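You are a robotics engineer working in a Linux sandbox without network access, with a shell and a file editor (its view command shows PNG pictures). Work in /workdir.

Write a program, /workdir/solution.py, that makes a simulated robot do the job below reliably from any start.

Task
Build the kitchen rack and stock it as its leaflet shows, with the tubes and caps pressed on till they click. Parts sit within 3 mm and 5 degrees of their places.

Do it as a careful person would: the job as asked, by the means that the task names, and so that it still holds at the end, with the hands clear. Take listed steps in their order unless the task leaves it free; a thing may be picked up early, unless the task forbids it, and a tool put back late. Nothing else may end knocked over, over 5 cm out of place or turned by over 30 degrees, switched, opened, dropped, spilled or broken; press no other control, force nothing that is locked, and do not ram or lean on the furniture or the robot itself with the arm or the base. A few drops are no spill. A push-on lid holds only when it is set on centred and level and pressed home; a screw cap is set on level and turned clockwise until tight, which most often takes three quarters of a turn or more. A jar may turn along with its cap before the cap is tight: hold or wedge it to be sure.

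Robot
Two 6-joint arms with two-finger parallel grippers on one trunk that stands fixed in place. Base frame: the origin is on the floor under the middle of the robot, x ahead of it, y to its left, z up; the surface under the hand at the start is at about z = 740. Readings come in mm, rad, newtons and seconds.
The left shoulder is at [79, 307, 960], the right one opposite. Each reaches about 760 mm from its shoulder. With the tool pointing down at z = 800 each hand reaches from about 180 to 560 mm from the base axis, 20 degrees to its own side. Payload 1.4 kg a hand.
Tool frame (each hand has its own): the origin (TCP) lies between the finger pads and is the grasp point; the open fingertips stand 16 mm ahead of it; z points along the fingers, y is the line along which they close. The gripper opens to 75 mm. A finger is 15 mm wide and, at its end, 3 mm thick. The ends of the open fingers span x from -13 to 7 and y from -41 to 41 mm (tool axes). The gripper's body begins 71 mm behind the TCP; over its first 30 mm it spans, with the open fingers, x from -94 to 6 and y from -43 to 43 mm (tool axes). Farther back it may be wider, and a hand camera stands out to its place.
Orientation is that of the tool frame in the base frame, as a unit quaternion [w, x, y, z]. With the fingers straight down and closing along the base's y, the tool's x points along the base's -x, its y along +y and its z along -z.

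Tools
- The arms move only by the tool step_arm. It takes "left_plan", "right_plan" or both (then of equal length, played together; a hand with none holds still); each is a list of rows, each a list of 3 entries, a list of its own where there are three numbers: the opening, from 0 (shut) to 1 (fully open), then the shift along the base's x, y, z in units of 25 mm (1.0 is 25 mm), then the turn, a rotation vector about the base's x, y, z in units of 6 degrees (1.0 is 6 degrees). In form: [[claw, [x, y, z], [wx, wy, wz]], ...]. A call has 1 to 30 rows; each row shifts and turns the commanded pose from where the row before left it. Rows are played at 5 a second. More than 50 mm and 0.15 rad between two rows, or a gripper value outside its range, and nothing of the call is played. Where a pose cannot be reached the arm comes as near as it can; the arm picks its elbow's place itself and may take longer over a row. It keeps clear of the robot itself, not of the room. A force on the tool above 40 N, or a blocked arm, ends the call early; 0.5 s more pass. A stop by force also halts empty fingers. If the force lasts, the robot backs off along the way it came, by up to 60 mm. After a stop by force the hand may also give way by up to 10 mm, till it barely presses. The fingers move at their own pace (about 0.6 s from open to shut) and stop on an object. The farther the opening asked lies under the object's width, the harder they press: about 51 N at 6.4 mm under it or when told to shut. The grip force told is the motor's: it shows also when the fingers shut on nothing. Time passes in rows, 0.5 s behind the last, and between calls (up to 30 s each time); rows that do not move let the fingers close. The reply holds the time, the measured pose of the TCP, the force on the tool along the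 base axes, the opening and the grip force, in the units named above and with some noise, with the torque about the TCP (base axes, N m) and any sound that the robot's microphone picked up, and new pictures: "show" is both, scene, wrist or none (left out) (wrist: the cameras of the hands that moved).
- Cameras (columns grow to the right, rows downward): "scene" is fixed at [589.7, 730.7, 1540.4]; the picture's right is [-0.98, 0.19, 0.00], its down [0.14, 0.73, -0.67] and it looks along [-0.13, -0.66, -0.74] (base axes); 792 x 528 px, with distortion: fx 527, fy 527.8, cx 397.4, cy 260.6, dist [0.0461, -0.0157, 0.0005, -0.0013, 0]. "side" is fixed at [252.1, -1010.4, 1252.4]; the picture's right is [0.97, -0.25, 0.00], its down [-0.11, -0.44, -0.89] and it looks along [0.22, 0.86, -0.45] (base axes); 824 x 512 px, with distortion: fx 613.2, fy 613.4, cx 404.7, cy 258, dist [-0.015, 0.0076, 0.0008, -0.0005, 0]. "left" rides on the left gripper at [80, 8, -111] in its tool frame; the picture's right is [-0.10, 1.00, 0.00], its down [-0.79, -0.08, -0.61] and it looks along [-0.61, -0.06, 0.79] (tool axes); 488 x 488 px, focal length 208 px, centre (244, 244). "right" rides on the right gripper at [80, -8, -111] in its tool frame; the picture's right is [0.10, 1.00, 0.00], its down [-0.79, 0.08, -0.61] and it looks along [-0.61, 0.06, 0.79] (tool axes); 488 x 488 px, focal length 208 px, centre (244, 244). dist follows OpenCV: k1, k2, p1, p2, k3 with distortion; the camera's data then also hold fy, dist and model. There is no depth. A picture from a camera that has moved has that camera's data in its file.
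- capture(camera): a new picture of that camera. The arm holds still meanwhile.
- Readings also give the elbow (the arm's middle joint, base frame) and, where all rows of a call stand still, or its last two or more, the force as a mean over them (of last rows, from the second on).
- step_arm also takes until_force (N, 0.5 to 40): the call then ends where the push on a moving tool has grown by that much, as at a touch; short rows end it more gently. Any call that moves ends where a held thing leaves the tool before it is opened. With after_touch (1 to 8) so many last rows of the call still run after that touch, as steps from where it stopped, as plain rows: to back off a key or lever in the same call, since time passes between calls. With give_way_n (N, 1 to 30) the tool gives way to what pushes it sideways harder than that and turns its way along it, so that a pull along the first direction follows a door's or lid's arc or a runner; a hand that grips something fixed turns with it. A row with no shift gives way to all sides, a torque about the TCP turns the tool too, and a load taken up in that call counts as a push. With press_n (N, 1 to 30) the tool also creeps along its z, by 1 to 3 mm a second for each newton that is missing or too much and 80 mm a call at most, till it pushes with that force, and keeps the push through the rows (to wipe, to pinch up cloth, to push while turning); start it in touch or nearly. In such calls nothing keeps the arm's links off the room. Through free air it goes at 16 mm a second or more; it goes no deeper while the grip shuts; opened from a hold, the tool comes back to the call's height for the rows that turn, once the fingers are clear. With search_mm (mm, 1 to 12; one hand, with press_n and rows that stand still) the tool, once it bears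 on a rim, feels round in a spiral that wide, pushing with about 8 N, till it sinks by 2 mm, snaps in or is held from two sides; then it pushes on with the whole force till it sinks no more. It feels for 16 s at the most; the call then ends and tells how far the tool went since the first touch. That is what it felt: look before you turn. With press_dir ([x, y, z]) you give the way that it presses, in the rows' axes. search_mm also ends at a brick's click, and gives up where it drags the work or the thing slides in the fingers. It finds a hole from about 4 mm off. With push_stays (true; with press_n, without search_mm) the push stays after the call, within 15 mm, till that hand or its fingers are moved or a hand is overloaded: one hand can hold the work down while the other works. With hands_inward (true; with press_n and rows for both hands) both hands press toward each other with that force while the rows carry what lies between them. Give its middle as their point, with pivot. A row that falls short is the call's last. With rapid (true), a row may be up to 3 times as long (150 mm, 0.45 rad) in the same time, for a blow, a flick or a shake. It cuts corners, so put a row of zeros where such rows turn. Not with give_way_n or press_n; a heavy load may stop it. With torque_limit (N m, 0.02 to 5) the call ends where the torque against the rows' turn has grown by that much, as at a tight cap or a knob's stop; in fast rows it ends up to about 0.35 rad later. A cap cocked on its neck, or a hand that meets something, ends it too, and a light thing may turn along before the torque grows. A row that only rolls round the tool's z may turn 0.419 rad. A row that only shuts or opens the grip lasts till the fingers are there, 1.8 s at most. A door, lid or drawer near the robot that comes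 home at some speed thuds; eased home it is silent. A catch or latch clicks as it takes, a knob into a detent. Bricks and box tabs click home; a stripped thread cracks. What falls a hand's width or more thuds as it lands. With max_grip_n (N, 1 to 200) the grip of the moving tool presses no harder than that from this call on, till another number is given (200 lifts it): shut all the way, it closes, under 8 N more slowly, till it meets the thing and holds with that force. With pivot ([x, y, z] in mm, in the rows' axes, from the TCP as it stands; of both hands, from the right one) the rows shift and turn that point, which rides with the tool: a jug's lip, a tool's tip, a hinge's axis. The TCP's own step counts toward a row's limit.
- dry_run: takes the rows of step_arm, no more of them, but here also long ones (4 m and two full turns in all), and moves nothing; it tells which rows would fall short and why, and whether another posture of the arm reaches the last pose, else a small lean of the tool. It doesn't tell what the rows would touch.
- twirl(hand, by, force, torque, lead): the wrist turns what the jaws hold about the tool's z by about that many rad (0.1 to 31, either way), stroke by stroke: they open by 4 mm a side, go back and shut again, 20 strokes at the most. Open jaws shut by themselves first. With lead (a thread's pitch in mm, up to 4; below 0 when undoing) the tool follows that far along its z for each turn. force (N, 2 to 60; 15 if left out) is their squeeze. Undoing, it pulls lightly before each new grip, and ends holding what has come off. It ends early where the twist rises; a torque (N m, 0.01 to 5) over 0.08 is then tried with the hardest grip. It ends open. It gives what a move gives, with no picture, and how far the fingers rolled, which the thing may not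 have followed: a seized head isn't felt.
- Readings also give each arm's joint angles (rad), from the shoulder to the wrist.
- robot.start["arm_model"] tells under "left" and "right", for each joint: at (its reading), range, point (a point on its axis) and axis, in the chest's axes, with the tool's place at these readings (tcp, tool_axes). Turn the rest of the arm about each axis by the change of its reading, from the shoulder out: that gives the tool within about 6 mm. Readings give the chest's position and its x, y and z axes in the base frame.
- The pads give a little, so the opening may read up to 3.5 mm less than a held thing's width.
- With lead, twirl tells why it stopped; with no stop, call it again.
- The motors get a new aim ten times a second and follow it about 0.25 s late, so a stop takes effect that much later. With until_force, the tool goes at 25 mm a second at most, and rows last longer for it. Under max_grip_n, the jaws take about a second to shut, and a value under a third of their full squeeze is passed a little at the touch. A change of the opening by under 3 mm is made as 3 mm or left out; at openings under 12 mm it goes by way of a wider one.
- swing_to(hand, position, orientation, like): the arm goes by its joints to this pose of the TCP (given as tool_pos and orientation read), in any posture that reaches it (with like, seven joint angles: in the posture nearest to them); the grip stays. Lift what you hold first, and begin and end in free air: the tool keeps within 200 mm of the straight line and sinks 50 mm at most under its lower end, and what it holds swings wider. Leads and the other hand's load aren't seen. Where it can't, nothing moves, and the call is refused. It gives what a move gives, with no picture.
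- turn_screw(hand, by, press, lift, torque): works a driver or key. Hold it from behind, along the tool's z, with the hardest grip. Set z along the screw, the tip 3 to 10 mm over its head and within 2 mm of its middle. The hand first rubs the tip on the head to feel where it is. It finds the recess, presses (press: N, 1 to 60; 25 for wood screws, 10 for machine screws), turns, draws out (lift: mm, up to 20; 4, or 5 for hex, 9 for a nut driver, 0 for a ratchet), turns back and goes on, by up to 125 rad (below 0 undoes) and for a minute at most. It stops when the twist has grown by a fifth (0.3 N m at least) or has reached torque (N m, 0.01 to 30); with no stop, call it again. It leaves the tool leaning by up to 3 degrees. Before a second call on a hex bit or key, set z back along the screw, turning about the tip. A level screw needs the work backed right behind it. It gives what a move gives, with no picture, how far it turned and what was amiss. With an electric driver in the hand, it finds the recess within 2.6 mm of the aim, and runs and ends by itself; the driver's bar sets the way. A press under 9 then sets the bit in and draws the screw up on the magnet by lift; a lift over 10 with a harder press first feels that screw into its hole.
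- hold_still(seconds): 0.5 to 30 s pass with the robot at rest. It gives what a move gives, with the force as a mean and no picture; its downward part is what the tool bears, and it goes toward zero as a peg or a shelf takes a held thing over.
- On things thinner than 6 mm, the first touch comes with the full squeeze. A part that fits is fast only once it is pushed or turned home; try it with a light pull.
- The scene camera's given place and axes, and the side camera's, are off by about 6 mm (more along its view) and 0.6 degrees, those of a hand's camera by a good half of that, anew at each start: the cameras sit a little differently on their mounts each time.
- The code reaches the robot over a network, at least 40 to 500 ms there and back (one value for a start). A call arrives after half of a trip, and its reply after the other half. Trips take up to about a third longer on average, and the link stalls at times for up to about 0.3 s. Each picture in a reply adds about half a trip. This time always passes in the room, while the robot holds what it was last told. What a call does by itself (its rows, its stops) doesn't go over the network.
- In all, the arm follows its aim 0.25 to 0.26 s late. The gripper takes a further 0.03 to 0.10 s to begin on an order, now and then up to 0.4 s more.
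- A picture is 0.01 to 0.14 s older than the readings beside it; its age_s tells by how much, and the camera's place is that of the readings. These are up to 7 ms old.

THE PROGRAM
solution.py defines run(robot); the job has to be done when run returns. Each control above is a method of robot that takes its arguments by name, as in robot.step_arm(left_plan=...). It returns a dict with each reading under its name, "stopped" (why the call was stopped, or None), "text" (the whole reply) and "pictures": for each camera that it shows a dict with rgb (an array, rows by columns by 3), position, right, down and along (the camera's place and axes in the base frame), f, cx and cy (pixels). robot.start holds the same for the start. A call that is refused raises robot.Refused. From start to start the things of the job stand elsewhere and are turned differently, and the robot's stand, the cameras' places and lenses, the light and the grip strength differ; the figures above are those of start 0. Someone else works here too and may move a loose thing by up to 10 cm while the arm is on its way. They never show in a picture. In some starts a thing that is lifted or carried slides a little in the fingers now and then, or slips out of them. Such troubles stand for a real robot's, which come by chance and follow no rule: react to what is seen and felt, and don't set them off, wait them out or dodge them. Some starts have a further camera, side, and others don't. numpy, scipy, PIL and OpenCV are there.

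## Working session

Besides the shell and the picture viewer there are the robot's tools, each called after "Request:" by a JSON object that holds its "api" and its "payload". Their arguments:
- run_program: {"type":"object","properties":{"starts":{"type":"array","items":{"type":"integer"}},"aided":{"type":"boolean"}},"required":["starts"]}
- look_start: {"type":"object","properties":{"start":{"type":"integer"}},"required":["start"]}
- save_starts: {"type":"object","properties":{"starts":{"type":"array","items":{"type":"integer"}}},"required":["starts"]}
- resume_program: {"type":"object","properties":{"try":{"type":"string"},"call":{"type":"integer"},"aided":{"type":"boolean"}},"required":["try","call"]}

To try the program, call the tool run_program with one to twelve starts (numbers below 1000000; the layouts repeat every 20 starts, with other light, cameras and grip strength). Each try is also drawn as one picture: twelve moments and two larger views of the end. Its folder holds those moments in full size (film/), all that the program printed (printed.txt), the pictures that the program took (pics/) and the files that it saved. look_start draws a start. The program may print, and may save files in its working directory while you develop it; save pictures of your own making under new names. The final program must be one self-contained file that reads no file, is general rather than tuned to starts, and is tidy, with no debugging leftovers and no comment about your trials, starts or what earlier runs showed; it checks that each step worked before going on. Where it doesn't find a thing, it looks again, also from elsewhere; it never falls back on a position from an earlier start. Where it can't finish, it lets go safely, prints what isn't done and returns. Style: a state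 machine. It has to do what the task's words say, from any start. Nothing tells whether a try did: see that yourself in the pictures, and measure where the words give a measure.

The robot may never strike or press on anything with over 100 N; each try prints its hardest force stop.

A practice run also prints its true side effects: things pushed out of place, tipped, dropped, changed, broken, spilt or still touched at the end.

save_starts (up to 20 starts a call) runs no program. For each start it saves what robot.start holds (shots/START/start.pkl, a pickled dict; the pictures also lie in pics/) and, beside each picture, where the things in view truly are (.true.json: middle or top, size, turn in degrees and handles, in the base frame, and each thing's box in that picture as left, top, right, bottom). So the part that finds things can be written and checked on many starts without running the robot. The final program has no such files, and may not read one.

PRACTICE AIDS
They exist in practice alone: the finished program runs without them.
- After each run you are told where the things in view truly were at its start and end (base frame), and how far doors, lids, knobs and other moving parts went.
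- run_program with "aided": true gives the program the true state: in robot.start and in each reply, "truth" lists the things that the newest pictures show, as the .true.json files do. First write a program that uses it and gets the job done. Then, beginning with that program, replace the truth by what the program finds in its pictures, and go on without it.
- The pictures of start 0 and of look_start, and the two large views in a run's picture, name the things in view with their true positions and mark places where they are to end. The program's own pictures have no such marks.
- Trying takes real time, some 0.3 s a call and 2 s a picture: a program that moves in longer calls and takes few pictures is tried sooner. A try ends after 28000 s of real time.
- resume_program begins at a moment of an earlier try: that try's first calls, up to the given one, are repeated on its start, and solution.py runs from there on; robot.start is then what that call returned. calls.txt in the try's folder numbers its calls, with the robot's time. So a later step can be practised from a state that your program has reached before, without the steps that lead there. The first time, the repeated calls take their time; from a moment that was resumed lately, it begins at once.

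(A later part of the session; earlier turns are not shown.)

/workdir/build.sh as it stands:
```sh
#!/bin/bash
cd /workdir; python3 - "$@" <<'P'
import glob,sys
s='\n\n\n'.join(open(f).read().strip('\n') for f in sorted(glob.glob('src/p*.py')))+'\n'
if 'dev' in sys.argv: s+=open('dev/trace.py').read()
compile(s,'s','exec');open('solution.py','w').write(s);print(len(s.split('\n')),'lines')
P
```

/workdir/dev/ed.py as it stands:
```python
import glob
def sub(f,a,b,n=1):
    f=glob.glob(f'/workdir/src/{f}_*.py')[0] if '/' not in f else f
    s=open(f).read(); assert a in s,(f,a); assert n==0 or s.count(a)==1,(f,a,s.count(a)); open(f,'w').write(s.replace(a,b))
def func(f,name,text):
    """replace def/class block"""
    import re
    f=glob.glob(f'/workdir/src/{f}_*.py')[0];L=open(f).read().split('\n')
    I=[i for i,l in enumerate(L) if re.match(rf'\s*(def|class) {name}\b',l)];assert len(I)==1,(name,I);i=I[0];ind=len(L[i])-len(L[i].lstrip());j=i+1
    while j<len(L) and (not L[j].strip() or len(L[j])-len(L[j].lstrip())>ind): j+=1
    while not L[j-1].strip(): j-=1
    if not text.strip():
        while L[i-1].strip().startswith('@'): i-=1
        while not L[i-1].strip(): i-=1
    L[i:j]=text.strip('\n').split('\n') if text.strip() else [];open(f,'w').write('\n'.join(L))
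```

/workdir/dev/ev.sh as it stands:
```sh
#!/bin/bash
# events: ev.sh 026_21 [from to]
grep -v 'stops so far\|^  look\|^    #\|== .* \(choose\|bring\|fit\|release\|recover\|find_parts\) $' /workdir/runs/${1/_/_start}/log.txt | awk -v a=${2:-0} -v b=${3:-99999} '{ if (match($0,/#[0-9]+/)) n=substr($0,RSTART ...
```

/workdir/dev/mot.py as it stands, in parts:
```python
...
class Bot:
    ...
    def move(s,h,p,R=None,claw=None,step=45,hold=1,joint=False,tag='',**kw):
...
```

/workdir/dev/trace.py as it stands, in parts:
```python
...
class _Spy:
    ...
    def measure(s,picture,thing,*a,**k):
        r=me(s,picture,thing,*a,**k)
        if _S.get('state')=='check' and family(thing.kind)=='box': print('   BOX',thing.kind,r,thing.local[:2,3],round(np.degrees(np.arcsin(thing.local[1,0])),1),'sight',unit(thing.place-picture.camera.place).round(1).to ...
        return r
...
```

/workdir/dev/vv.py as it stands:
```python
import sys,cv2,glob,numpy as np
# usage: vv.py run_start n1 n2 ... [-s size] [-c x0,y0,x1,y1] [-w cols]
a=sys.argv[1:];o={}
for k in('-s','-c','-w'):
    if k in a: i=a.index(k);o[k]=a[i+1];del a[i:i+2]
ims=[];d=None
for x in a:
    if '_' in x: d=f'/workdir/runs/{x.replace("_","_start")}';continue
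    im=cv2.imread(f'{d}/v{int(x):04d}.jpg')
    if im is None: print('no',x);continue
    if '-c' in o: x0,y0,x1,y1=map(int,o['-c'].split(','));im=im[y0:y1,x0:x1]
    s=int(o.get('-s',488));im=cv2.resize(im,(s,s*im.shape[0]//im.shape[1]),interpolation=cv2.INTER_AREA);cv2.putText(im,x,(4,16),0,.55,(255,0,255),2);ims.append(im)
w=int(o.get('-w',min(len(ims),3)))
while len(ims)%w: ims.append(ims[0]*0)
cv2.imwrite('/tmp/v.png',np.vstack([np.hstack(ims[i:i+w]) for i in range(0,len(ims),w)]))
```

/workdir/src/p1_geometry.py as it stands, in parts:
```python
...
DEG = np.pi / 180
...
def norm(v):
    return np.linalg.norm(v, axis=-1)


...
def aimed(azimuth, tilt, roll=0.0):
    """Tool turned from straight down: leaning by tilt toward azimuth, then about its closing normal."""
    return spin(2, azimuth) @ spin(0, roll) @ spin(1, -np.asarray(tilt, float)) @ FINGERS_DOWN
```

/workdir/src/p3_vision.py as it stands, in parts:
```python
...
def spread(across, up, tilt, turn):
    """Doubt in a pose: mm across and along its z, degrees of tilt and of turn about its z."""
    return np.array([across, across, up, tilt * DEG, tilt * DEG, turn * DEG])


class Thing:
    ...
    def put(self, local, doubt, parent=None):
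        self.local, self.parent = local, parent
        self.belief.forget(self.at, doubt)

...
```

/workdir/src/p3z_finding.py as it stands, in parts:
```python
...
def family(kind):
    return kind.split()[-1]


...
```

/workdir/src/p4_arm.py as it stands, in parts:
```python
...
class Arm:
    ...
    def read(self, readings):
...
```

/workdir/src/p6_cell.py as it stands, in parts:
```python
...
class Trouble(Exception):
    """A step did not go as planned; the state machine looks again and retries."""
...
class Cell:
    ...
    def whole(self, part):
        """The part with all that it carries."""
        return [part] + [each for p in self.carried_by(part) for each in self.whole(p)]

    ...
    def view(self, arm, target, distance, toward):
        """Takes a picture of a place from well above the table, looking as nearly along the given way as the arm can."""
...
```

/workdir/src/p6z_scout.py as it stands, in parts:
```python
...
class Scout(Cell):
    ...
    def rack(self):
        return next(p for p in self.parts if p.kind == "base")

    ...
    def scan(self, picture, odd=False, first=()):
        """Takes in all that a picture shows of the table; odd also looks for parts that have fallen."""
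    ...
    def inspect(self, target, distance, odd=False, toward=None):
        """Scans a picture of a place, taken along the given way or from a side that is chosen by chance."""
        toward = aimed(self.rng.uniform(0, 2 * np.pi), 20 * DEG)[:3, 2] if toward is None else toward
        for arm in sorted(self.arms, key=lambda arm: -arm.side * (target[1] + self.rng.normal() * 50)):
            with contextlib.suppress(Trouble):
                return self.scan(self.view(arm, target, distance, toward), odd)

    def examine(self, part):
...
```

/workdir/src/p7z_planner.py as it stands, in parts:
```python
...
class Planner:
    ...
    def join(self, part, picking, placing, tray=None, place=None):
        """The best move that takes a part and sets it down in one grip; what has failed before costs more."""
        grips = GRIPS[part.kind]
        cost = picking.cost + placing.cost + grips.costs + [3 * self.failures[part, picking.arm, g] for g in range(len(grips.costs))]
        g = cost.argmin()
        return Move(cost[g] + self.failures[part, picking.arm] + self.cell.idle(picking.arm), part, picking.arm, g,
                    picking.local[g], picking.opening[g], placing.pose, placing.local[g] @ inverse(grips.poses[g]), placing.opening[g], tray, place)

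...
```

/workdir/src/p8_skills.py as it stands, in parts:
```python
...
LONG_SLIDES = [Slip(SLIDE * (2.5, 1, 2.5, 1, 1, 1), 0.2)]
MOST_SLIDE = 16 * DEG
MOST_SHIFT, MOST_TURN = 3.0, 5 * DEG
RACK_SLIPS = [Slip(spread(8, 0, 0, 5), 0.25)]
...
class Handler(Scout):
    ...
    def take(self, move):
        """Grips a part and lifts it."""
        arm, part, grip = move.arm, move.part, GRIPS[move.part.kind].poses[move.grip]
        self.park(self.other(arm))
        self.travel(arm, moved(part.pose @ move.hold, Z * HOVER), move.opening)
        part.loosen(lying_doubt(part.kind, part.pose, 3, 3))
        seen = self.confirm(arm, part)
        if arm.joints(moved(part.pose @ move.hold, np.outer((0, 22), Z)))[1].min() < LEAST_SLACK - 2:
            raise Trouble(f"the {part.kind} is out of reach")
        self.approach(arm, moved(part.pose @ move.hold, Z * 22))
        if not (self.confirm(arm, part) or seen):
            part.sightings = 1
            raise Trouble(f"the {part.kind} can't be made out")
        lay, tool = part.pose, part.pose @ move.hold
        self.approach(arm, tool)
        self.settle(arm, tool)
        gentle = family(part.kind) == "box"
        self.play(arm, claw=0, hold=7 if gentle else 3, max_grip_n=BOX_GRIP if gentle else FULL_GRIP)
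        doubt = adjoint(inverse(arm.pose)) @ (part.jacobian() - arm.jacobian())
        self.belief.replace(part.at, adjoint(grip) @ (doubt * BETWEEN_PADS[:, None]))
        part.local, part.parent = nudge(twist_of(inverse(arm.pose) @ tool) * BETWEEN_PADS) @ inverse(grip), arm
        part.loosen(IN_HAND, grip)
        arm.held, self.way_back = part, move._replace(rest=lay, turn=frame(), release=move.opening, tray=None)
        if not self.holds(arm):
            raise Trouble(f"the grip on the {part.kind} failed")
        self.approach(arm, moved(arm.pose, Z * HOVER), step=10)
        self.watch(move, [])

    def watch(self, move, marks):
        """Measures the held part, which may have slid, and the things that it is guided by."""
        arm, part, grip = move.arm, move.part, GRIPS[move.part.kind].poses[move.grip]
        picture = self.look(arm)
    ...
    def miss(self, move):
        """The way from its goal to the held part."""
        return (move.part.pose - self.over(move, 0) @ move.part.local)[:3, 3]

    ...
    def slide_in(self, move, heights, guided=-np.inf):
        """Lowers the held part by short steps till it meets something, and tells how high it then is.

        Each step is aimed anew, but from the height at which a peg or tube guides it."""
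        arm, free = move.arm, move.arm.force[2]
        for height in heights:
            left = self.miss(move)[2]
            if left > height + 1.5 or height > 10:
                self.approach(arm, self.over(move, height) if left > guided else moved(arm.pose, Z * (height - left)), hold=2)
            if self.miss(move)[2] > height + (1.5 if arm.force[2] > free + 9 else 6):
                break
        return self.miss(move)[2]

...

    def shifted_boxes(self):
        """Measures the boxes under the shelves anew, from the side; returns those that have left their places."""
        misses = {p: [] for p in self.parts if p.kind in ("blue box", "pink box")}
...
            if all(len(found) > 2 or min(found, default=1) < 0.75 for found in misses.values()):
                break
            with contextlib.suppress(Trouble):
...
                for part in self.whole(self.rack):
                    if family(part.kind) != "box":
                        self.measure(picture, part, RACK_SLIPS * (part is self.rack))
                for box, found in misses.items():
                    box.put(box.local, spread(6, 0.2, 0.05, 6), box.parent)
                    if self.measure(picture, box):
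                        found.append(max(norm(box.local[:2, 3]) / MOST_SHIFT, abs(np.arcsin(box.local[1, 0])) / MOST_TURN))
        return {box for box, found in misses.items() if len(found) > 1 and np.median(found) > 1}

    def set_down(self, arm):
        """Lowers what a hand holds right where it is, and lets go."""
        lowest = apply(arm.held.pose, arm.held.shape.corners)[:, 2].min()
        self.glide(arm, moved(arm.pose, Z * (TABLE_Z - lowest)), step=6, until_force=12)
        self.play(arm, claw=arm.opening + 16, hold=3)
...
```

```bash
cd /workdir/dev; python3 - <<'E'
from ed import *
sub('p6z','''        for arm in sorted(self.arms, key=lambda arm: -arm.side * (target[1] + self.rng.normal() * 50)):
            with contextlib.suppress(Trouble):
                return self.scan(self.view(arm, target, distance, toward), odd)
''','''        arms = sorted(self.arms, key=lambda arm: -arm.side * (target[1] + self.rng.normal() * 50))
        for farther, arm in itertools.product((0, 110, 220), arms):
            with contextlib.suppress(Trouble):
                return self.scan(self.view(arm, target, distance + farther, toward), odd)
''')
sub('p8','''        self.watch(move, [])

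''','''        self.watch(move, [])
        if (part.local @ grip)[2, 3] > MOST_SAG:
            raise Trouble(f"the {part.kind} has slid to the fingertips")

''')
sub('p8','''MOST_SLIDE = 16 * DEG
''','''MOST_SLIDE, MOST_SAG = 16 * DEG, 12.0
''')
sub('p8','''            if self.miss(move)[2] > height + (1.5 if arm.force[2] > free + 9 else 6):
                break
''','''            borne = arm.force[2] - free
            if self.miss(move)[2] > height + (1.5 if borne > 9 else 6) or (move.tray is None and height < 2 and borne > 4.5):
                break
''')
func('p8','shifted_boxes','''
    def shifted_boxes(self):
        """Measures the boxes under the shelves anew, from the side; returns those that have to be seated again.

        Such views are coarse, so only a clear miss counts; a box that is near the limit is then seated along with it."""
        misses = {p: [] for p in self.parts if p.kind in ("blue box", "pink box")}
        for azimuth, arm in itertools.product((55, 90, 25, 125), sorted(self.arms, key=self.idle)):
            if all(len(found) > 2 or min(found, default=1) < 0.75 for found in misses.values()):
                break
            with contextlib.suppress(Trouble):
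                picture = self.view(arm, self.rack.place + Z * 90, 340, aimed(-arm.side * azimuth * DEG, 60 * DEG)[:3, 2])
                for part in self.whole(self.rack):
                    if family(part.kind) != "box":
                        self.measure(picture, part, RACK_SLIPS * (part is self.rack))
                for box, found in misses.items():
                    box.put(box.local, spread(6, 0.2, 0.05, 6), box.parent)
                    if self.measure(picture, box):
                        found.append(max(norm(box.local[:2, 3]) / MOST_SHIFT, abs(np.arcsin(box.local[1, 0])) / MOST_TURN))
        misses = {box: np.median(found) for box, found in misses.items() if len(found) > 1 and min(found) > 0.75}
        return {box for box, miss in misses.items() if miss > 0.9 and max(misses.values()) > 1.25}
''')
E
cd ..; ./build.sh dev; grep -n "MOST_SHIFT" src/*.py | head; cd dev;  OMP_NUM_THREADS=1 python3 vv.py 047_136 $(grep -A12 "check" ../runs/047_start136/log.txt | grep -o "look #[0-9]*" | cut -d'#' -f2 | head -3) -s 640 -w 2;  grep -A12 "check" ../runs/047_start136/log.txt | cut -c1-100
```

```text
2756 lines
src/p8_skills.py:9:MOST_SHIFT, MOST_TURN = 3.0, 5 * DEG
src/p8_skills.py:234:                        found.append(max(norm(box.local[:2, 3]) / MOST_SHIFT, abs(np.arcsin(box.local[1, 0])) / MOST_TURN))
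== #854 t1382.5 check 
   BOX blue box True [0.2 0.5] -0.8 sight [0.4, 0.7, -0.6]
   BOX pink box True [ -0.  -11.2] 8.6 sight [0.5, 0.8, -0.5]
  look #856 r base q0.79 n77 s1.7 [-1.3  0.9 -0.5][ 0.   0.3 -0.4] T[-5 -3 -2]y-1t0/0 | beige sh q0.
   BOX blue box True [0.2 2. ] -0.1 sight [0.4, -0.7, -0.6]
   BOX pink box True [ 1.5 -2.6] 1.3 sight [0.4, -0.8, -0.4]
  look #859 l base q0.83 n76 s1.5 [-2.  -0.8  0.5][-0.1  0.3  0.1] T[-5 -3 -2]y-1t0/0 | beige sh q0.
   BOX blue box True [0.6 0.5] -0.4 sight [0.0, 0.8, -0.7]
   BOX pink box True [ 0.3 -0.2] 1.4 sight [0.0, 0.9, -0.5]
  look #862 r base q0.89 n50 s1.5 [0.1 2.  0.7][ 0.3 -0.1  0.3] T[-5 -3 -2]y-1t0/0 | beige sh q0.83 
== #862 t1408.5 finish 
The rack is built and stocked.
END t 1414.7 calls 863 cpu 127
```

View /tmp/v.png

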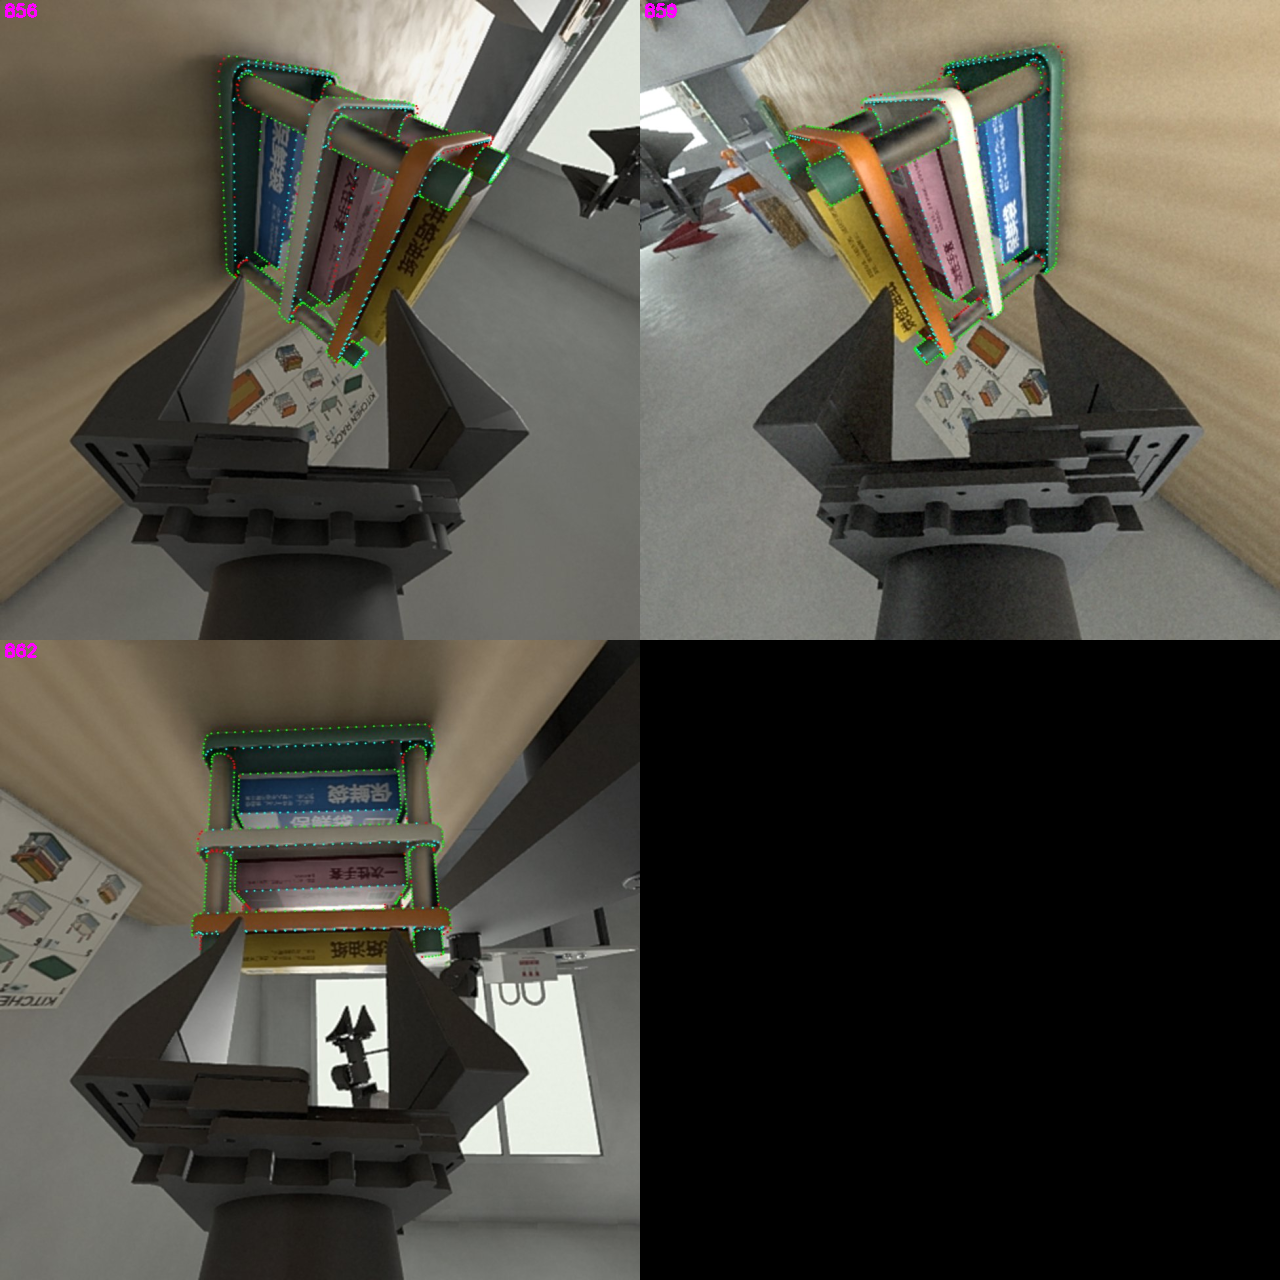

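```bash
cd /workdir; cat > dev/unused.py <<'E'
import ast,glob,collections,re
src='\n\n\n'.join(open(f).read() for f in sorted(glob.glob('/workdir/src/p*.py')))
t=ast.parse(src);loads=collections.Counter();defs=[]
for n in ast.walk(t):
    if isinstance(n,ast.Name) and isinstance(n.ctx,ast.Load): loads[n.id]+=1
    if isinstance(n,ast.Attribute) and isinstance(n.ctx,ast.Load): loads[n.attr]+=1
    if isinstance(n,(ast.FunctionDef,ast.ClassDef)): defs.append(n.name)
    if isinstance(n,ast.Attribute) and isinstance(n.ctx,ast.Store): defs.append(n.attr)
    if isinstance(n,(ast.Import,ast.ImportFrom)): defs+= [(a.asname or a.name).split('.')[0] for a in n.names]
for n in t.body:
    if isinstance(n,ast.Assign): defs+=[x.id for x in ast.walk(n) if isinstance(x,ast.Name) and isinstance(x.ctx,ast.Store)]
print('unused:',sorted({d for d in defs if not loads[d] and not d.startswith('__')}))
for f in ast.walk(t):
    if isinstance(f,ast.FunctionDef):
        L={x.id for x in ast.walk(f) if isinstance(x,ast.Name) and isinstance(x.ctx,ast.Load)}
        S={x.id for x in ast.walk(f) if isinstance(x,ast.Name) and isinstance(x.ctx,ast.Store)}|{a.arg for a in f.args.args}
        u=S-L-{'_','self'}
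        if u: print(f.name,u)
import builtins
allS={x.id for x in ast.walk(t) if isinstance(x,ast.Name) and isinstance(x.ctx,ast.Store)}|{x.arg for x in ast.walk(t) if isinstance(x,ast.arg)}|set(defs)|set(dir(builtins))|{x.name for x in ast.walk(t) if isinstance(x,ast.ExceptHandler)}
print('undefined:',{x.id for x in ast.walk(t) if isinstance(x,ast.Name)}-allS)
print('longest',sorted(map(len,src.split('\n')))[-5:])
E
python3 dev/unused.py
```

```text
unused: []
finger_balls {'front'}
open_places {'tray'}
undefined: set()
longest [143, 144, 146, 148, 159]
```

Request:
{"api": "run_program", "payload": {"starts": [141,142,144,145,147,148,150,151,152,155,157,159], "aided": true}}

```text
start 141: the program ran to its end; ended at 1895 s after 904 calls; force stops 0; side effects: none; picture: runs/048_start141/film.png
truly, at the start (base frame, mm): rack base middle [551.0, 110.0, 757.0], turned -90.0 degrees; rack shelf middle [656.0, 458.0, 762.0], turned -88.0 degrees; rack shelf middle [675.0, -260.0, 762.0], turned 120.0 degrees; food bag box middle [485.0, 389.0, 765.0], turned -86.0 degrees; glove box middle [477.0, -179.0, 758.0], turned 110.0 degrees; baking paper box middle [696.0, 158.0, 760.0], turned -88.0 degrees; long tube middle [536.0, 551.0, 751.0], turned -161.0 degrees; short tube middle [488.0, 260.0, 751.0], turned 12.0 degrees; corner cap middle [395.0, 420.0, 750.0], turned -44.0 degrees; long tube middle [341.0, 151.0, 751.0], turned 105.0 degrees; short tube middle [318.0, 0.0, 751.0], turned -122.0 degrees; corner cap middle [399.0, 294.0, 750.0], turned -87.0 degrees; long tube middle [295.0, 276.0, 751.0], turned -98.0 degrees; short tube middle [349.0, -152.0, 751.0], turned -55.0 degrees; corner cap middle [385.0, -38.0, 750.0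], turned 73.0 degrees; long tube middle [372.0, 534.0, 751.0], turned 33.0 degrees
truly, at the end (base frame, mm): rack base middle [373.0, 82.0, 757.0], turned 178.0 degrees; rack shelf middle [373.0, 82.0, 856.0], turned 178.0 degrees; rack shelf middle [374.0, 82.0, 934.0], turned 178.0 degrees; food bag box middle [374.0, 83.0, 772.0], turned 178.0 degrees; glove box middle [373.0, 82.0, 868.0], turned -2.0 degrees; baking paper box middle [374.0, 82.0, 948.0], turned -2.0 degrees; long tube middle [468.0, 23.0, 804.0], turned -130.0 degrees; short tube middle [471.0, 135.0, 894.0], turned 83.0 degrees; corner cap middle [276.0, 29.0, 953.0], turned -151.0 degrees; long tube middle [471.0, 135.0, 804.0], turned 90.0 degrees; short tube middle [468.0, 23.0, 894.0], turned -144.0 degrees; corner cap middle [279.0, 141.0, 953.0], turned -81.0 degrees; long tube middle [279.0, 141.0, 804.0], turned -171.0 degrees; short tube middle [279.0, 141.0, 894.0], turned -50.0 degrees; corner cap middle [468.0, 23.0, 953.0], turned -49.0 degrees; long tube middle [276.0, 29.0, 804.0], turned 35.0 degrees
take: things have moved around the long tube
bring: the cap has turned in the fingers
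The rack is built and stocked.
END t 1894.5 calls 904 cpu 265

start 142: the program ran to its end; ended at 1597 s after 821 calls; force stops 1, the hardest at 40 N; side effects: none; picture: runs/048_start142/film.png
truly, at the start (base frame, mm): rack base middle [558.0, 62.0, 757.0], turned -88.0 degrees; rack shelf middle [772.0, 413.0, 762.0], turned 20.0 degrees; rack shelf middle [773.0, -294.0, 762.0], turned -2.0 degrees; food bag box middle [541.0, 391.0, 765.0], turned -85.0 degrees; glove box middle [519.0, -259.0, 758.0], turned 125.0 degrees; baking paper box middle [693.0, 71.0, 760.0], turned -93.0 degrees; long tube middle [350.0, 304.0, 751.0], turned -127.0 degrees; short tube middle [245.0, -227.0, 751.0], turned 94.0 degrees; corner cap middle [332.0, 151.0, 750.0], turned 39.0 degrees; long tube middle [476.0, 227.0, 751.0], turned -91.0 degrees; short tube middle [428.0, 21.0, 751.0], turned -126.0 degrees; corner cap middle [692.0, 196.0, 750.0], turned -102.0 degrees; long tube middle [320.0, 427.0, 751.0], turned -99.0 degrees; short tube middle [430.0, -83.0, 751.0], turned 60.0 degrees; corner cap middle [649.0, -118.0, 750.0], turned -152.0 degrees; long tube middle [619.0, 235.0, 751.0], turned 53.0 degrees
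truly, at the end (base frame, mm): rack base middle [358.0, 39.0, 757.0], turned -2.0 degrees; rack shelf middle [357.0, 39.0, 856.0], turned -2.0 degrees; rack shelf middle [357.0, 39.0, 934.0], turned -2.0 degrees; food bag box middle [358.0, 40.0, 772.0], turned -2.0 degrees; glove box middle [357.0, 39.0, 868.0], turned 178.0 degrees; baking paper box middle [358.0, 39.0, 948.0], turned 178.0 degrees; long tube middle [452.0, -20.0, 804.0], turned -143.0 degrees; short tube middle [263.0, 98.0, 894.0], turned -49.0 degrees; corner cap middle [455.0, 92.0, 953.0], turned 37.0 degrees; long tube middle [455.0, 92.0, 804.0], turned 71.0 degrees; short tube middle [455.0, 92.0, 894.0], turned -73.0 degrees; corner cap middle [263.0, 98.0, 953.0], turned 158.0 degrees; long tube middle [260.0, -14.0, 804.0], turned 46.0 degrees; short tube middle [259.0, -14.0, 894.0], turned -78.0 degrees; corner cap middle [259.0, -14.0, 953.0], turned -55.0 degrees; long tube middle [263.0, 98.0, 804.0], turned 61.0 degrees
take: things have moved around the short tube
The rack is built and stocked.
END t 1596.5 calls 821 cpu 130

start 144: the program ran to its end; ended at 1679 s after 941 calls; force stops 0; side effects: none; picture: runs/048_start144/film.png
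truly, at the start (base frame, mm): rack base middle [551.0, -40.0, 757.0], turned -90.0 degrees; rack shelf middle [666.0, 254.0, 762.0], turned -92.0 degrees; rack shelf middle [649.0, -392.0, 762.0], turned -82.0 degrees; food bag box middle [504.0, 200.0, 765.0], turned -93.0 degrees; glove box middle [378.0, -494.0, 758.0], turned 50.0 degrees; baking paper box middle [686.0, -150.0, 760.0], turned -92.0 degrees; long tube middle [406.0, 94.0, 751.0], turned -34.0 degrees; short tube middle [424.0, -115.0, 751.0], turned -3.0 degrees; corner cap middle [429.0, 198.0, 750.0], turned 6.0 degrees; long tube middle [497.0, 379.0, 751.0], turned -158.0 degrees; short tube middle [390.0, -19.0, 751.0], turned 83.0 degrees; corner cap middle [325.0, -134.0, 750.0], turned 114.0 degrees; long tube middle [320.0, 273.0, 751.0], turned 159.0 degrees; short tube middle [524.0, -284.0, 751.0], turned 0.0 degrees; corner cap middle [411.0, -298.0, 750.0], turned -142.0 degrees; long tube middle [362.0, 141.0, 751.0], turned -12.0 degrees
truly, at the end (base frame, mm): rack base middle [376.0, -69.0, 757.0], turned 179.0 degrees; rack shelf middle [376.0, -69.0, 856.0], turned 179.0 degrees; rack shelf middle [376.0, -69.0, 934.0], turned -1.0 degrees; food bag box middle [376.0, -70.0, 772.0], turned -1.0 degrees; glove box middle [376.0, -70.0, 868.0], turned -1.0 degrees; baking paper box middle [376.0, -70.0, 948.0], turned -1.0 degrees; long tube middle [473.0, -14.0, 804.0], turned 144.0 degrees; short tube middle [279.0, -124.0, 894.0], turned -88.0 degrees; corner cap middle [471.0, -126.0, 953.0], turned -36.0 degrees; long tube middle [279.0, -124.0, 804.0], turned 49.0 degrees; short tube middle [471.0, -126.0, 894.0], turned 119.0 degrees; corner cap middle [279.0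, -124.0, 953.0], turned 97.0 degrees; long tube middle [281.0, -12.0, 804.0], turned 74.0 degrees; short tube middle [280.0, -12.0, 894.0], turned -72.0 degrees; corner cap middle [281.0, -12.0, 953.0], turned -46.0 degrees; long tube middle [471.0, -126.0, 804.0], turned 132.0 degrees
take: the yellow box is out of reach
bring: the blue box slipped out
fit: the beige shelf does not go home
take: things have moved around the cap
fit: the cap does not click
The rack is built and stocked.
END t 1678.6 calls 941 cpu 151

start 145: the program ran to its end; ended at 1560 s after 862 calls; force stops 0; side effects: none; picture: runs/048_start145/film.png
truly, at the start (base frame, mm): rack base middle [542.0, 154.0, 757.0], turned -84.0 degrees; rack shelf middle [619.0, 462.0, 762.0], turned -73.0 degrees; rack shelf middle [745.0, -270.0, 762.0], turned -89.0 degrees; food bag box middle [361.0, 519.0, 765.0], turned -73.0 degrees; glove box middle [516.0, -83.0, 758.0], turned -99.0 degrees; baking paper box middle [701.0, 143.0, 760.0], turned -89.0 degrees; long tube middle [332.0, 13.0, 751.0], turned 65.0 degrees; short tube middle [356.0, -60.0, 751.0], turned -61.0 degrees; corner cap middle [692.0, -17.0, 750.0], turned 124.0 degrees; long tube middle [410.0, 362.0, 751.0], turned -103.0 degrees; short tube middle [432.0, -43.0, 751.0], turned -37.0 degrees; corner cap middle [286.0, 336.0, 750.0], turned -170.0 degrees; long tube middle [280.0, 190.0, 751.0], turned -67.0 degrees; short tube middle [377.0, -156.0, 751.0], turned 134.0 degrees; corner cap middle [383.0, 116.0, 750.0], turned 142.0 degrees; long tube middle [388.0, 222.0, 751.0], turned -31.0 degrees
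truly, at the end (base frame, mm): rack base middle [344.0, -97.0, 757.0], turned -90.0 degrees; rack shelf middle [344.0, -98.0, 856.0], turned -90.0 degrees; rack shelf middle [344.0, -98.0, 934.0], turned -90.0 degrees; food bag box middle [344.0, -97.0, 772.0], turned 90.0 degrees; glove box middle [344.0, -98.0, 868.0], turned -90.0 degrees; baking paper box middle [343.0, -97.0, 948.0], turned -90.0 degrees; long tube middle [400.0, -193.0, 804.0], turned -77.0 degrees; short tube middle [288.0, -2.0, 894.0], turned -54.0 degrees; corner cap middle [288.0, -194.0, 953.0], turned 76.0 degrees; long tube middle [400.0, -1.0, 804.0], turned 66.0 degrees; short tube middle [400.0, -193.0, 894.0], turned -89.0 degrees; corner cap middle [288.0, -2.0, 953.0], turned 18.0 degrees; long tube middle [288.0, -193.0, 804.0], turned 57.0 degrees; short tube middle [288.0, -194.0, 894.0], turned -89.0 degrees; corner cap middle [400.0, -194.0, 953.0], turned 168.0 degrees; long tube middle [288.0, -1.0, 804.0], turned -58.0 degrees
take: things have moved around the long tube
take: things have moved around the pink box
bring: the orange shelf slipped out
The rack is built and stocked.
END t 1559.9 calls 862 cpu 158

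start 147: the program ran to its end; ended at 1396 s after 773 calls; force stops 0; side effects: none; picture: runs/048_start147/film.png
truly, at the start (base frame, mm): rack base middle [569.0, 89.0, 757.0], turned -90.0 degrees; rack shelf middle [616.0, 492.0, 762.0], turned 157.0 degrees; rack shelf middle [678.0, -292.0, 762.0], turned 68.0 degrees; food bag box middle [296.0, 281.0, 765.0], turned 84.0 degrees; glove box middle [521.0, -165.0, 758.0], turned -90.0 degrees; baking paper box middle [707.0, 175.0, 760.0], turned -92.0 degrees; long tube middle [318.0, 85.0, 751.0], turned 112.0 degrees; short tube middle [438.0, -74.0, 751.0], turned 83.0 degrees; corner cap middle [651.0, 326.0, 750.0], turned -55.0 degrees; long tube middle [406.0, 229.0, 751.0], turned -142.0 degrees; short tube middle [337.0, 16.0, 751.0], turned -89.0 degrees; corner cap middle [356.0, -151.0, 750.0], turned 68.0 degrees; long tube middle [549.0, 318.0, 751.0], turned -9.0 degrees; short tube middle [258.0, -137.0, 751.0], turned -118.0 degrees; corner cap middle [373.0, -313.0, 750.0], turned -147.0 degrees; long tube middle [365.0, 538.0, 751.0], turned 86.0 degrees
truly, at the end (base frame, mm): rack base middle [371.0, 85.0, 757.0], turned -1.0 degrees; rack shelf middle [371.0, 85.0, 856.0], turned 0.0 degrees; rack shelf middle [370.0, 86.0, 934.0], turned 180.0 degrees; food bag box middle [371.0, 86.0, 772.0], turned 179.0 degrees; glove box middle [371.0, 85.0, 868.0], turned 179.0 degrees; baking paper box middle [370.0, 85.0, 948.0], turned -1.0 degrees; long tube middle [274.0, 31.0, 804.0], turned -58.0 degrees; short tube middle [467.0, 141.0, 894.0], turned 83.0 degrees; corner cap middle [467.0, 141.0, 953.0], turned -151.0 degrees; long tube middle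 [275.0, 143.0, 804.0], turned 31.0 degrees; short tube middle [466.0, 29.0, 894.0], turned 140.0 degrees; corner cap middle [466.0, 29.0, 953.0], turned 167.0 degrees; long tube middle [466.0, 28.0, 804.0], turned -117.0 degrees; short tube middle [274.0, 30.0, 894.0], turned -63.0 degrees; corner cap middle [274.0, 30.0, 953.0], turned -38.0 degrees; long tube middle [467.0, 140.0, 804.0], turned -131.0 degrees
take: things have moved around the blue box
bring: no free way for the left arm
The rack is built and stocked.
END t 1395.9 calls 773 cpu 133

start 148: the program ran to its end; ended at 1475 s after 777 calls; force stops 0; side effects: none; picture: runs/048_start148/film.png
truly, at the start (base frame, mm): rack base middle [522.0, 2.0, 757.0], turned -88.0 degrees; rack shelf middle [767.0, 319.0, 762.0], turned 0.0 degrees; rack shelf middle [682.0, -367.0, 762.0], turned 91.0 degrees; food bag box middle [460.0, 177.0, 765.0], turned 176.0 degrees; glove box middle [490.0, -200.0, 758.0], turned -24.0 degrees; baking paper box middle [668.0, 132.0, 760.0], turned 75.0 degrees; long tube middle [619.0, 382.0, 751.0], turned 138.0 degrees; short tube middle [304.0, 136.0, 751.0], turned -109.0 degrees; corner cap middle [445.0, 380.0, 750.0], turned 59.0 degrees; long tube middle [491.0, 314.0, 751.0], turned -120.0 degrees; short tube middle [366.0, -97.0, 751.0], turned -76.0 degrees; corner cap middle [359.0, 61.0, 750.0], turned 94.0 degrees; long tube middle [516.0, 466.0, 751.0], turned 30.0 degrees; short tube middle [412.0, -304.0, 751.0], turned -58.0 degrees; corner cap middle [563.0, 243.0, 750.0], turned 119.0 degrees; long tube middle [278.0, 225.0, 751.0], turned 121.0 degrees
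truly, at the end (base frame, mm): rack base middle [370.0, 24.0, 757.0], turned 178.0 degrees; rack shelf middle [370.0, 24.0, 856.0], turned -2.0 degrees; rack shelf middle [370.0, 24.0, 934.0], turned 178.0 degrees; food bag box middle [371.0, 23.0, 772.0], turned 178.0 degrees; glove box middle [371.0, 24.0, 868.0], turned -2.0 degrees; baking paper box middle [370.0, 25.0, 948.0], turned -2.0 degrees; long tube middle [272.0, -28.0, 804.0], turned 59.0 degrees; short tube middle [468.0, 76.0, 894.0], turned 172.0 degrees; corner cap middle [276.0, 84.0, 953.0], turned -40.0 degrees; long tube middle [276.0, 83.0, 804.0], turned 78.0 degrees; short tube middle [464.0, -36.0, 894.0], turned -89.0 degrees; corner cap middle [464.0, -35.0, 953.0], turned 134.0 degrees; long tube middle [468.0, 76.0, 804.0], turned -156.0 degrees; short tube middle [272.0, -28.0, 894.0], turned -74.0 degrees; corner cap middle [468.0, 77.0, 953.0], turned 69.0 degrees; long tube middle [464.0, -36.0, 804.0], turned 70.0 degrees
take: things have moved around the short tube
The rack is built and stocked.
END t 1475.3 calls 777 cpu 126

start 150: the program ran to its end; ended at 1368 s after 763 calls; force stops 0; side effects: none; picture: runs/048_start150/film.png
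truly, at the start (base frame, mm): rack base middle [534.0, 130.0, 757.0], turned -89.0 degrees; rack shelf middle [660.0, 418.0, 762.0], turned -92.0 degrees; rack shelf middle [745.0, -266.0, 762.0], turned 82.0 degrees; food bag box middle [510.0, 507.0, 765.0], turned -72.0 degrees; glove box middle [261.0, -85.0, 758.0], turned -71.0 degrees; baking paper box middle [691.0, 110.0, 760.0], turned -77.0 degrees; long tube middle [406.0, 180.0, 751.0], turned 15.0 degrees; short tube middle [590.0, -61.0, 751.0], turned -145.0 degrees; corner cap middle [360.0, 65.0, 750.0], turned -151.0 degrees; long tube middle [378.0, 388.0, 751.0], turned 126.0 degrees; short tube middle [480.0, -299.0, 751.0], turned 83.0 degrees; corner cap middle [334.0, 197.0, 750.0], turned 101.0 degrees; long tube middle [380.0, 532.0, 751.0], turned 61.0 degrees; short tube middle [446.0, -36.0, 751.0], turned -109.0 degrees; corner cap middle [672.0, 248.0, 750.0], turned 111.0 degrees; long tube middle [479.0, 320.0, 751.0], turned -31.0 degrees
truly, at the end (base frame, mm): rack base middle [414.0, -97.0, 757.0], turned -92.0 degrees; rack shelf middle [415.0, -96.0, 856.0], turned -92.0 degrees; rack shelf middle [414.0, -96.0, 934.0], turned 88.0 degrees; food bag box middle [415.0, -98.0, 772.0], turned 88.0 degrees; glove box middle [415.0, -96.0, 868.0], turned 88.0 degrees; baking paper box middle [414.0, -96.0, 948.0], turned -92.0 degrees; long tube middle [361.0, 1.0, 804.0], turned 64.0 degrees; short tube middle [474.0, -2.0, 894.0], turned 78.0 degrees; corner cap middle [355.0, -190.0, 953.0], turned -152.0 degrees; long tube middle [473.0, -3.0, 804.0], turned 74.0 degrees; short tube middle [468.0, -194.0, 894.0], turned 124.0 degrees; corner cap middle [467.0, -194.0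, 953.0], turned -27.0 degrees; long tube middle [467.0, -194.0, 804.0], turned 75.0 degrees; short tube middle [362.0, 1.0, 894.0], turned -54.0 degrees; corner cap middle [361.0, 2.0, 953.0], turned 3.0 degrees; long tube middle [355.0, -191.0, 804.0], turned 53.0 degrees
The rack is built and stocked.
END t 1368.0 calls 763 cpu 121

start 151: the program ran to its end; ended at 3822 s after 1550 calls; force stops 5, the hardest at 55 N; side effects: none; picture: runs/048_start151/film.png
truly, at the start (base frame, mm): rack base middle [551.0, 110.0, 757.0], turned -90.0 degrees; rack shelf middle [734.0, 478.0, 762.0], turned -160.0 degrees; rack shelf middle [767.0, -222.0, 762.0], turned -172.0 degrees; food bag box middle [480.0, 400.0, 765.0], turned 157.0 degrees; glove box middle [595.0, -183.0, 758.0], turned -90.0 degrees; baking paper box middle [684.0, 74.0, 760.0], turned -89.0 degrees; long tube middle [401.0, 234.0, 751.0], turned 117.0 degrees; short tube middle [493.0, -213.0, 751.0], turned -57.0 degrees; corner cap middle [509.0, -70.0, 750.0], turned -20.0 degrees; long tube middle [299.0, 61.0, 751.0], turned 123.0 degrees; short tube middle [419.0, 81.0, 751.0], turned -116.0 degrees; corner cap middle [526.0, 262.0, 750.0], turned 68.0 degrees; long tube middle [568.0, 543.0, 751.0], turned 2.0 degrees; short tube middle [330.0, -117.0, 751.0], turned 172.0 degrees; corner cap middle [402.0, 12.0, 750.0], turned 146.0 degrees; long tube middle [338.0, 565.0, 751.0], turned 7.0 degrees
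truly, at the end (base frame, mm): rack base middle [343.0, -141.0, 757.0], turned -88.0 degrees; rack shelf middle [342.0, -624.0, 762.0], turned 84.0 degrees; rack shelf middle [767.0, -222.0, 762.0], turned -172.0 degrees; food bag box middle [343.0, -137.0, 772.0], turned 92.0 degrees; glove box middle [305.0, -615.0, 784.0], turned 120.0 degrees; baking paper box middle [578.0, 64.0, 760.0], turned -90.0 degrees; long tube middle [395.0, -43.0, 804.0], turned 68.0 degrees; short tube middle [388.0, -725.0, 800.0], turned -104.0 degrees; corner cap middle [502.0, -320.0, 750.0], turned 80.0 degrees; long tube middle [291.0, -239.0, 804.0], turned 55.0 degrees; short tube middle [407.0, -534.0, 800.0], turned 61.0 degrees; corner cap middle [526.0, 262.0, 750.0], turned 68.0 degrees; long tube middle [283.0, -47.0, 804.0], turned -2.0 degrees; short tube middle [276.0, -714.0, 800.0], turned -123.0 degrees; corner cap middle [402.0, 12.0, 750.0], turned 146.0 degrees; long tube middle [403.0, -235.0, 804.0], turned 117.0 degrees
take: things have moved around the pink box
bring: the rack is not where it stood
bring: the rack is not where it stood
bring: the rack is not where it stood
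bring: the pink box slipped out
bring: the rack is not where it stood
Not done: 1 x pink box, 1 x orange shelf, 4 x cap, 1 x yellow box
END t 3822.2 calls 1550 cpu 970

start 152: the program ran to its end; ended at 1508 s after 786 calls; force stops 0; side effects: none; picture: runs/048_start152/film.png
truly, at the start (base frame, mm): rack base middle [557.0, 42.0, 757.0], turned -93.0 degrees; rack shelf middle [769.0, 349.0, 762.0], turned 176.0 degrees; rack shelf middle [753.0, -378.0, 762.0], turned -95.0 degrees; food bag box middle [561.0, 413.0, 765.0], turned -63.0 degrees; glove box middle [629.0, -166.0, 758.0], turned -30.0 degrees; baking paper box middle [696.0, 16.0, 760.0], turned -87.0 degrees; long tube middle [295.0, 28.0, 751.0], turned -39.0 degrees; short tube middle [506.0, -312.0, 751.0], turned 103.0 degrees; corner cap middle [328.0, 179.0, 750.0], turned 91.0 degrees; long tube middle [487.0, 225.0, 751.0], turned 176.0 degrees; short tube middle [438.0, 131.0, 751.0], turned -154.0 degrees; corner cap middle [672.0, 234.0, 750.0], turned -13.0 degrees; long tube middle [376.0, 280.0, 751.0], turned -60.0 degrees; short tube middle [428.0, -390.0, 751.0], turned -56.0 degrees; corner cap middle [416.0, -281.0, 750.0], turned 9.0 degrees; long tube middle [579.0, 225.0, 751.0], turned 22.0 degrees
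truly, at the end (base frame, mm): rack base middle [381.0, 0.0, 757.0], turned -9.0 degrees; rack shelf middle [382.0, 0.0, 856.0], turned 171.0 degrees; rack shelf middle [382.0, 0.0, 934.0], turned -9.0 degrees; food bag box middle [381.0, -1.0, 772.0], turned -10.0 degrees; glove box middle [382.0, 0.0, 868.0], turned -10.0 degrees; baking paper box middle [382.0, -1.0, 948.0], turned -9.0 degrees; long tube middle [467.0, -71.0, 804.0], turned -138.0 degrees; short tube middle [296.0, 71.0, 894.0], turned -57.0 degrees; corner cap middle [486.0, 40.0, 953.0], turned 168.0 degrees; long tube middle [296.0, 71.0, 804.0], turned 39.0 degrees; short tube middle [486.0, 39.0, 894.0], turned -141.0 degrees; corner cap middle [296.0, 71.0, 953.0], turned -83.0 degrees; long tube middle [485.0, 39.0, 804.0], turned 74.0 degrees; short tube middle [467.0, -71.0, 894.0], turned 134.0 degrees; corner cap middle [278.0, -39.0, 953.0], turned 110.0 degrees; long tube middle [277.0, -40.0, 804.0], turned 65.0 degrees
release: the pink box is off its place
The rack is built and stocked.
END t 1507.5 calls 786 cpu 126

start 155: the program ran to its end; ended at 1707 s after 876 calls; force stops 0; side effects: none; picture: runs/048_start155/film.png
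truly, at the start (base frame, mm): rack base middle [551.0, -40.0, 757.0], turned -90.0 degrees; rack shelf middle [686.0, 338.0, 762.0], turned -70.0 degrees; rack shelf middle [788.0, -370.0, 762.0], turned 8.0 degrees; food bag box middle [435.0, 382.0, 765.0], turned 48.0 degrees; glove box middle [523.0, -231.0, 758.0], turned 15.0 degrees; baking paper box middle [691.0, -95.0, 760.0], turned -92.0 degrees; long tube middle [484.0, 190.0, 751.0], turned 150.0 degrees; short tube middle [261.0, -142.0, 751.0], turned -51.0 degrees; corner cap middle [558.0, 115.0, 750.0], turned -165.0 degrees; long tube middle [237.0, 97.0, 751.0], turned 21.0 degrees; short tube middle [404.0, -119.0, 751.0], turned 15.0 degrees; corner cap middle [281.0, -55.0, 750.0], turned 106.0 degrees; long tube middle [335.0, 31.0, 751.0], turned 167.0 degrees; short tube middle [399.0, -350.0, 751.0], turned 104.0 degrees; corner cap middle [453.0, 115.0, 750.0], turned -143.0 degrees; long tube middle [402.0, 122.0, 751.0], turned 5.0 degrees
truly, at the end (base frame, mm): rack base middle [403.0, -80.0, 757.0], turned -91.0 degrees; rack shelf middle [403.0, -80.0, 856.0], turned -91.0 degrees; rack shelf middle [403.0, -80.0, 934.0], turned 89.0 degrees; food bag box middle [404.0, -79.0, 772.0], turned -91.0 degrees; glove box middle [403.0, -80.0, 868.0], turned 89.0 degrees; baking paper box middle [402.0, -81.0, 948.0], turned -91.0 degrees; long tube middle [461.0, 15.0, 804.0], turned 65.0 degrees; short tube middle [461.0, 15.0, 894.0], turned -57.0 degrees; corner cap middle [345.0, -175.0, 953.0], turned 178.0 degrees; long tube middle [349.0, 17.0, 804.0], turned 102.0 degrees; short tube middle [345.0, -175.0, 894.0], turned -90.0 degrees; corner cap middle [457.0, -177.0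, 953.0], turned 22.0 degrees; long tube middle [457.0, -177.0, 804.0], turned -75.0 degrees; short tube middle [349.0, 17.0, 894.0], turned 170.0 degrees; corner cap middle [348.0, 17.0, 953.0], turned -118.0 degrees; long tube middle [345.0, -175.0, 804.0], turned 68.0 degrees
release: the blue box is off its place
take: things have moved around the short tube
The rack is built and stocked.
END t 1706.9 calls 876 cpu 137

start 157: the program ran to its end; ended at 1355 s after 675 calls; force stops 0; side effects: none; picture: runs/048_start157/film.png
truly, at the start (base frame, mm): rack base middle [571.0, 113.0, 757.0], turned -89.0 degrees; rack shelf middle [695.0, 497.0, 762.0], turned 6.0 degrees; rack shelf middle [715.0, -203.0, 762.0], turned -113.0 degrees; food bag box middle [493.0, 370.0, 765.0], turned -95.0 degrees; glove box middle [534.0, -247.0, 758.0], turned 90.0 degrees; baking paper box middle [700.0, 109.0, 760.0], turned -88.0 degrees; long tube middle [420.0, 216.0, 751.0], turned -60.0 degrees; short tube middle [293.0, -284.0, 751.0], turned -93.0 degrees; corner cap middle [277.0, 287.0, 750.0], turned 120.0 degrees; long tube middle [282.0, 387.0, 751.0], turned -157.0 degrees; short tube middle [372.0, -96.0, 751.0], turned 101.0 degrees; corner cap middle [596.0, 328.0, 750.0], turned 134.0 degrees; long tube middle [504.0, 539.0, 751.0], turned -81.0 degrees; short tube middle [369.0, -229.0, 751.0], turned -139.0 degrees; corner cap middle [362.0, 238.0, 750.0], turned -98.0 degrees; long tube middle [329.0, 461.0, 751.0], turned 72.0 degrees
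truly, at the end (base frame, mm): rack base middle [369.0, 86.0, 757.0], turned -1.0 degrees; rack shelf middle [369.0, 86.0, 856.0], turned -1.0 degrees; rack shelf middle [369.0, 85.0, 934.0], turned -1.0 degrees; food bag box middle [370.0, 86.0, 772.0], turned 179.0 degrees; glove box middle [370.0, 85.0, 868.0], turned -1.0 degrees; baking paper box middle [368.0, 85.0, 948.0], turned -2.0 degrees; long tube middle [464.0, 28.0, 804.0], turned -10.0 degrees; short tube middle [274.0, 144.0, 894.0], turned -49.0 degrees; corner cap middle [466.0, 140.0, 953.0], turned 2.0 degrees; long tube middle [272.0, 32.0, 804.0], turned 61.0 degrees; short tube middle [466.0, 140.0, 894.0], turned 82.0 degrees; corner cap middle [272.0, 31.0, 953.0], turned 5.0 degrees; long tube middle [466.0, 140.0, 804.0], turned 83.0 degrees; short tube middle [464.0, 28.0, 894.0], turned -72.0 degrees; corner cap middle [464.0, 28.0, 953.0], turned -107.0 degrees; long tube middle [274.0, 144.0, 804.0], turned 96.0 degrees
take: things have moved around the long tube
The rack is built and stocked.
END t 1355.3 calls 675 cpu 114

start 159: the program ran to its end; ended at 1608 s after 826 calls; force stops 0; side effects: none; picture: runs/048_start159/film.png
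truly, at the start (base frame, mm): rack base middle [550.0, 193.0, 757.0], turned -85.0 degrees; rack shelf middle [657.0, 463.0, 762.0], turned -88.0 degrees; rack shelf middle [711.0, -222.0, 762.0], turned -157.0 degrees; food bag box middle [521.0, 464.0, 765.0], turned -88.0 degrees; glove box middle [501.0, -206.0, 758.0], turned 68.0 degrees; baking paper box middle [709.0, 182.0, 760.0], turned -87.0 degrees; long tube middle [375.0, 156.0, 751.0], turned 14.0 degrees; short tube middle [410.0, -14.0, 751.0], turned 120.0 degrees; corner cap middle [438.0, 324.0, 750.0], turned -92.0 degrees; long tube middle [279.0, 521.0, 751.0], turned -129.0 degrees; short tube middle [376.0, -127.0, 751.0], turned -61.0 degrees; corner cap middle [432.0, 420.0, 750.0], turned -169.0 degrees; long tube middle [382.0, 275.0, 751.0], turned -153.0 degrees; short tube middle [356.0, -307.0, 751.0], turned 64.0 degrees; corner cap middle [421.0, 494.0, 750.0], turned 49.0 degrees; long tube middle [292.0, 306.0, 751.0], turned -49.0 degrees
truly, at the end (base frame, mm): rack base middle [367.0, 15.0, 757.0], turned 1.0 degrees; rack shelf middle [367.0, 15.0, 856.0], turned -179.0 degrees; rack shelf middle [367.0, 15.0, 934.0], turned 1.0 degrees; food bag box middle [367.0, 16.0, 772.0], turned -179.0 degrees; glove box middle [368.0, 14.0, 868.0], turned 2.0 degrees; baking paper box middle [368.0, 14.0, 948.0], turned 1.0 degrees; long tube middle [270.0, 69.0, 804.0], turned 73.0 degrees; short tube middle [270.0, 69.0, 894.0], turned -30.0 degrees; corner cap middle [270.0, 69.0, 953.0], turned 175.0 degrees; long tube middle [462.0, 73.0, 804.0], turned -143.0 degrees; short tube middle [465.0, -39.0, 894.0], turned -71.0 degrees; corner cap middle [462.0, 73.0, 953.0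], turned 165.0 degrees; long tube middle [464.0, -39.0, 804.0], turned 91.0 degrees; short tube middle [273.0, -43.0, 894.0], turned -47.0 degrees; corner cap middle [464.0, -39.0, 953.0], turned 35.0 degrees; long tube middle [272.0, -43.0, 804.0], turned 50.0 degrees
bring: the long tube slipped out
take: things have moved around the long tube
take: the short tube slipped out
The rack is built and stocked.
END t 1607.4 calls 826 cpu 147
```

```bash
cd /workdir/dev; grep -n "BOX" ../runs/048_start151/log.txt | cut -c1-90; n=$(grep -m1 "== .* check" ../runs/048_start151/log.txt | cut -d'#' -f2 | cut -d' ' -f1); echo $n; ./ev.sh 048_151 $n 2000 50
```

```text
(no output)
```

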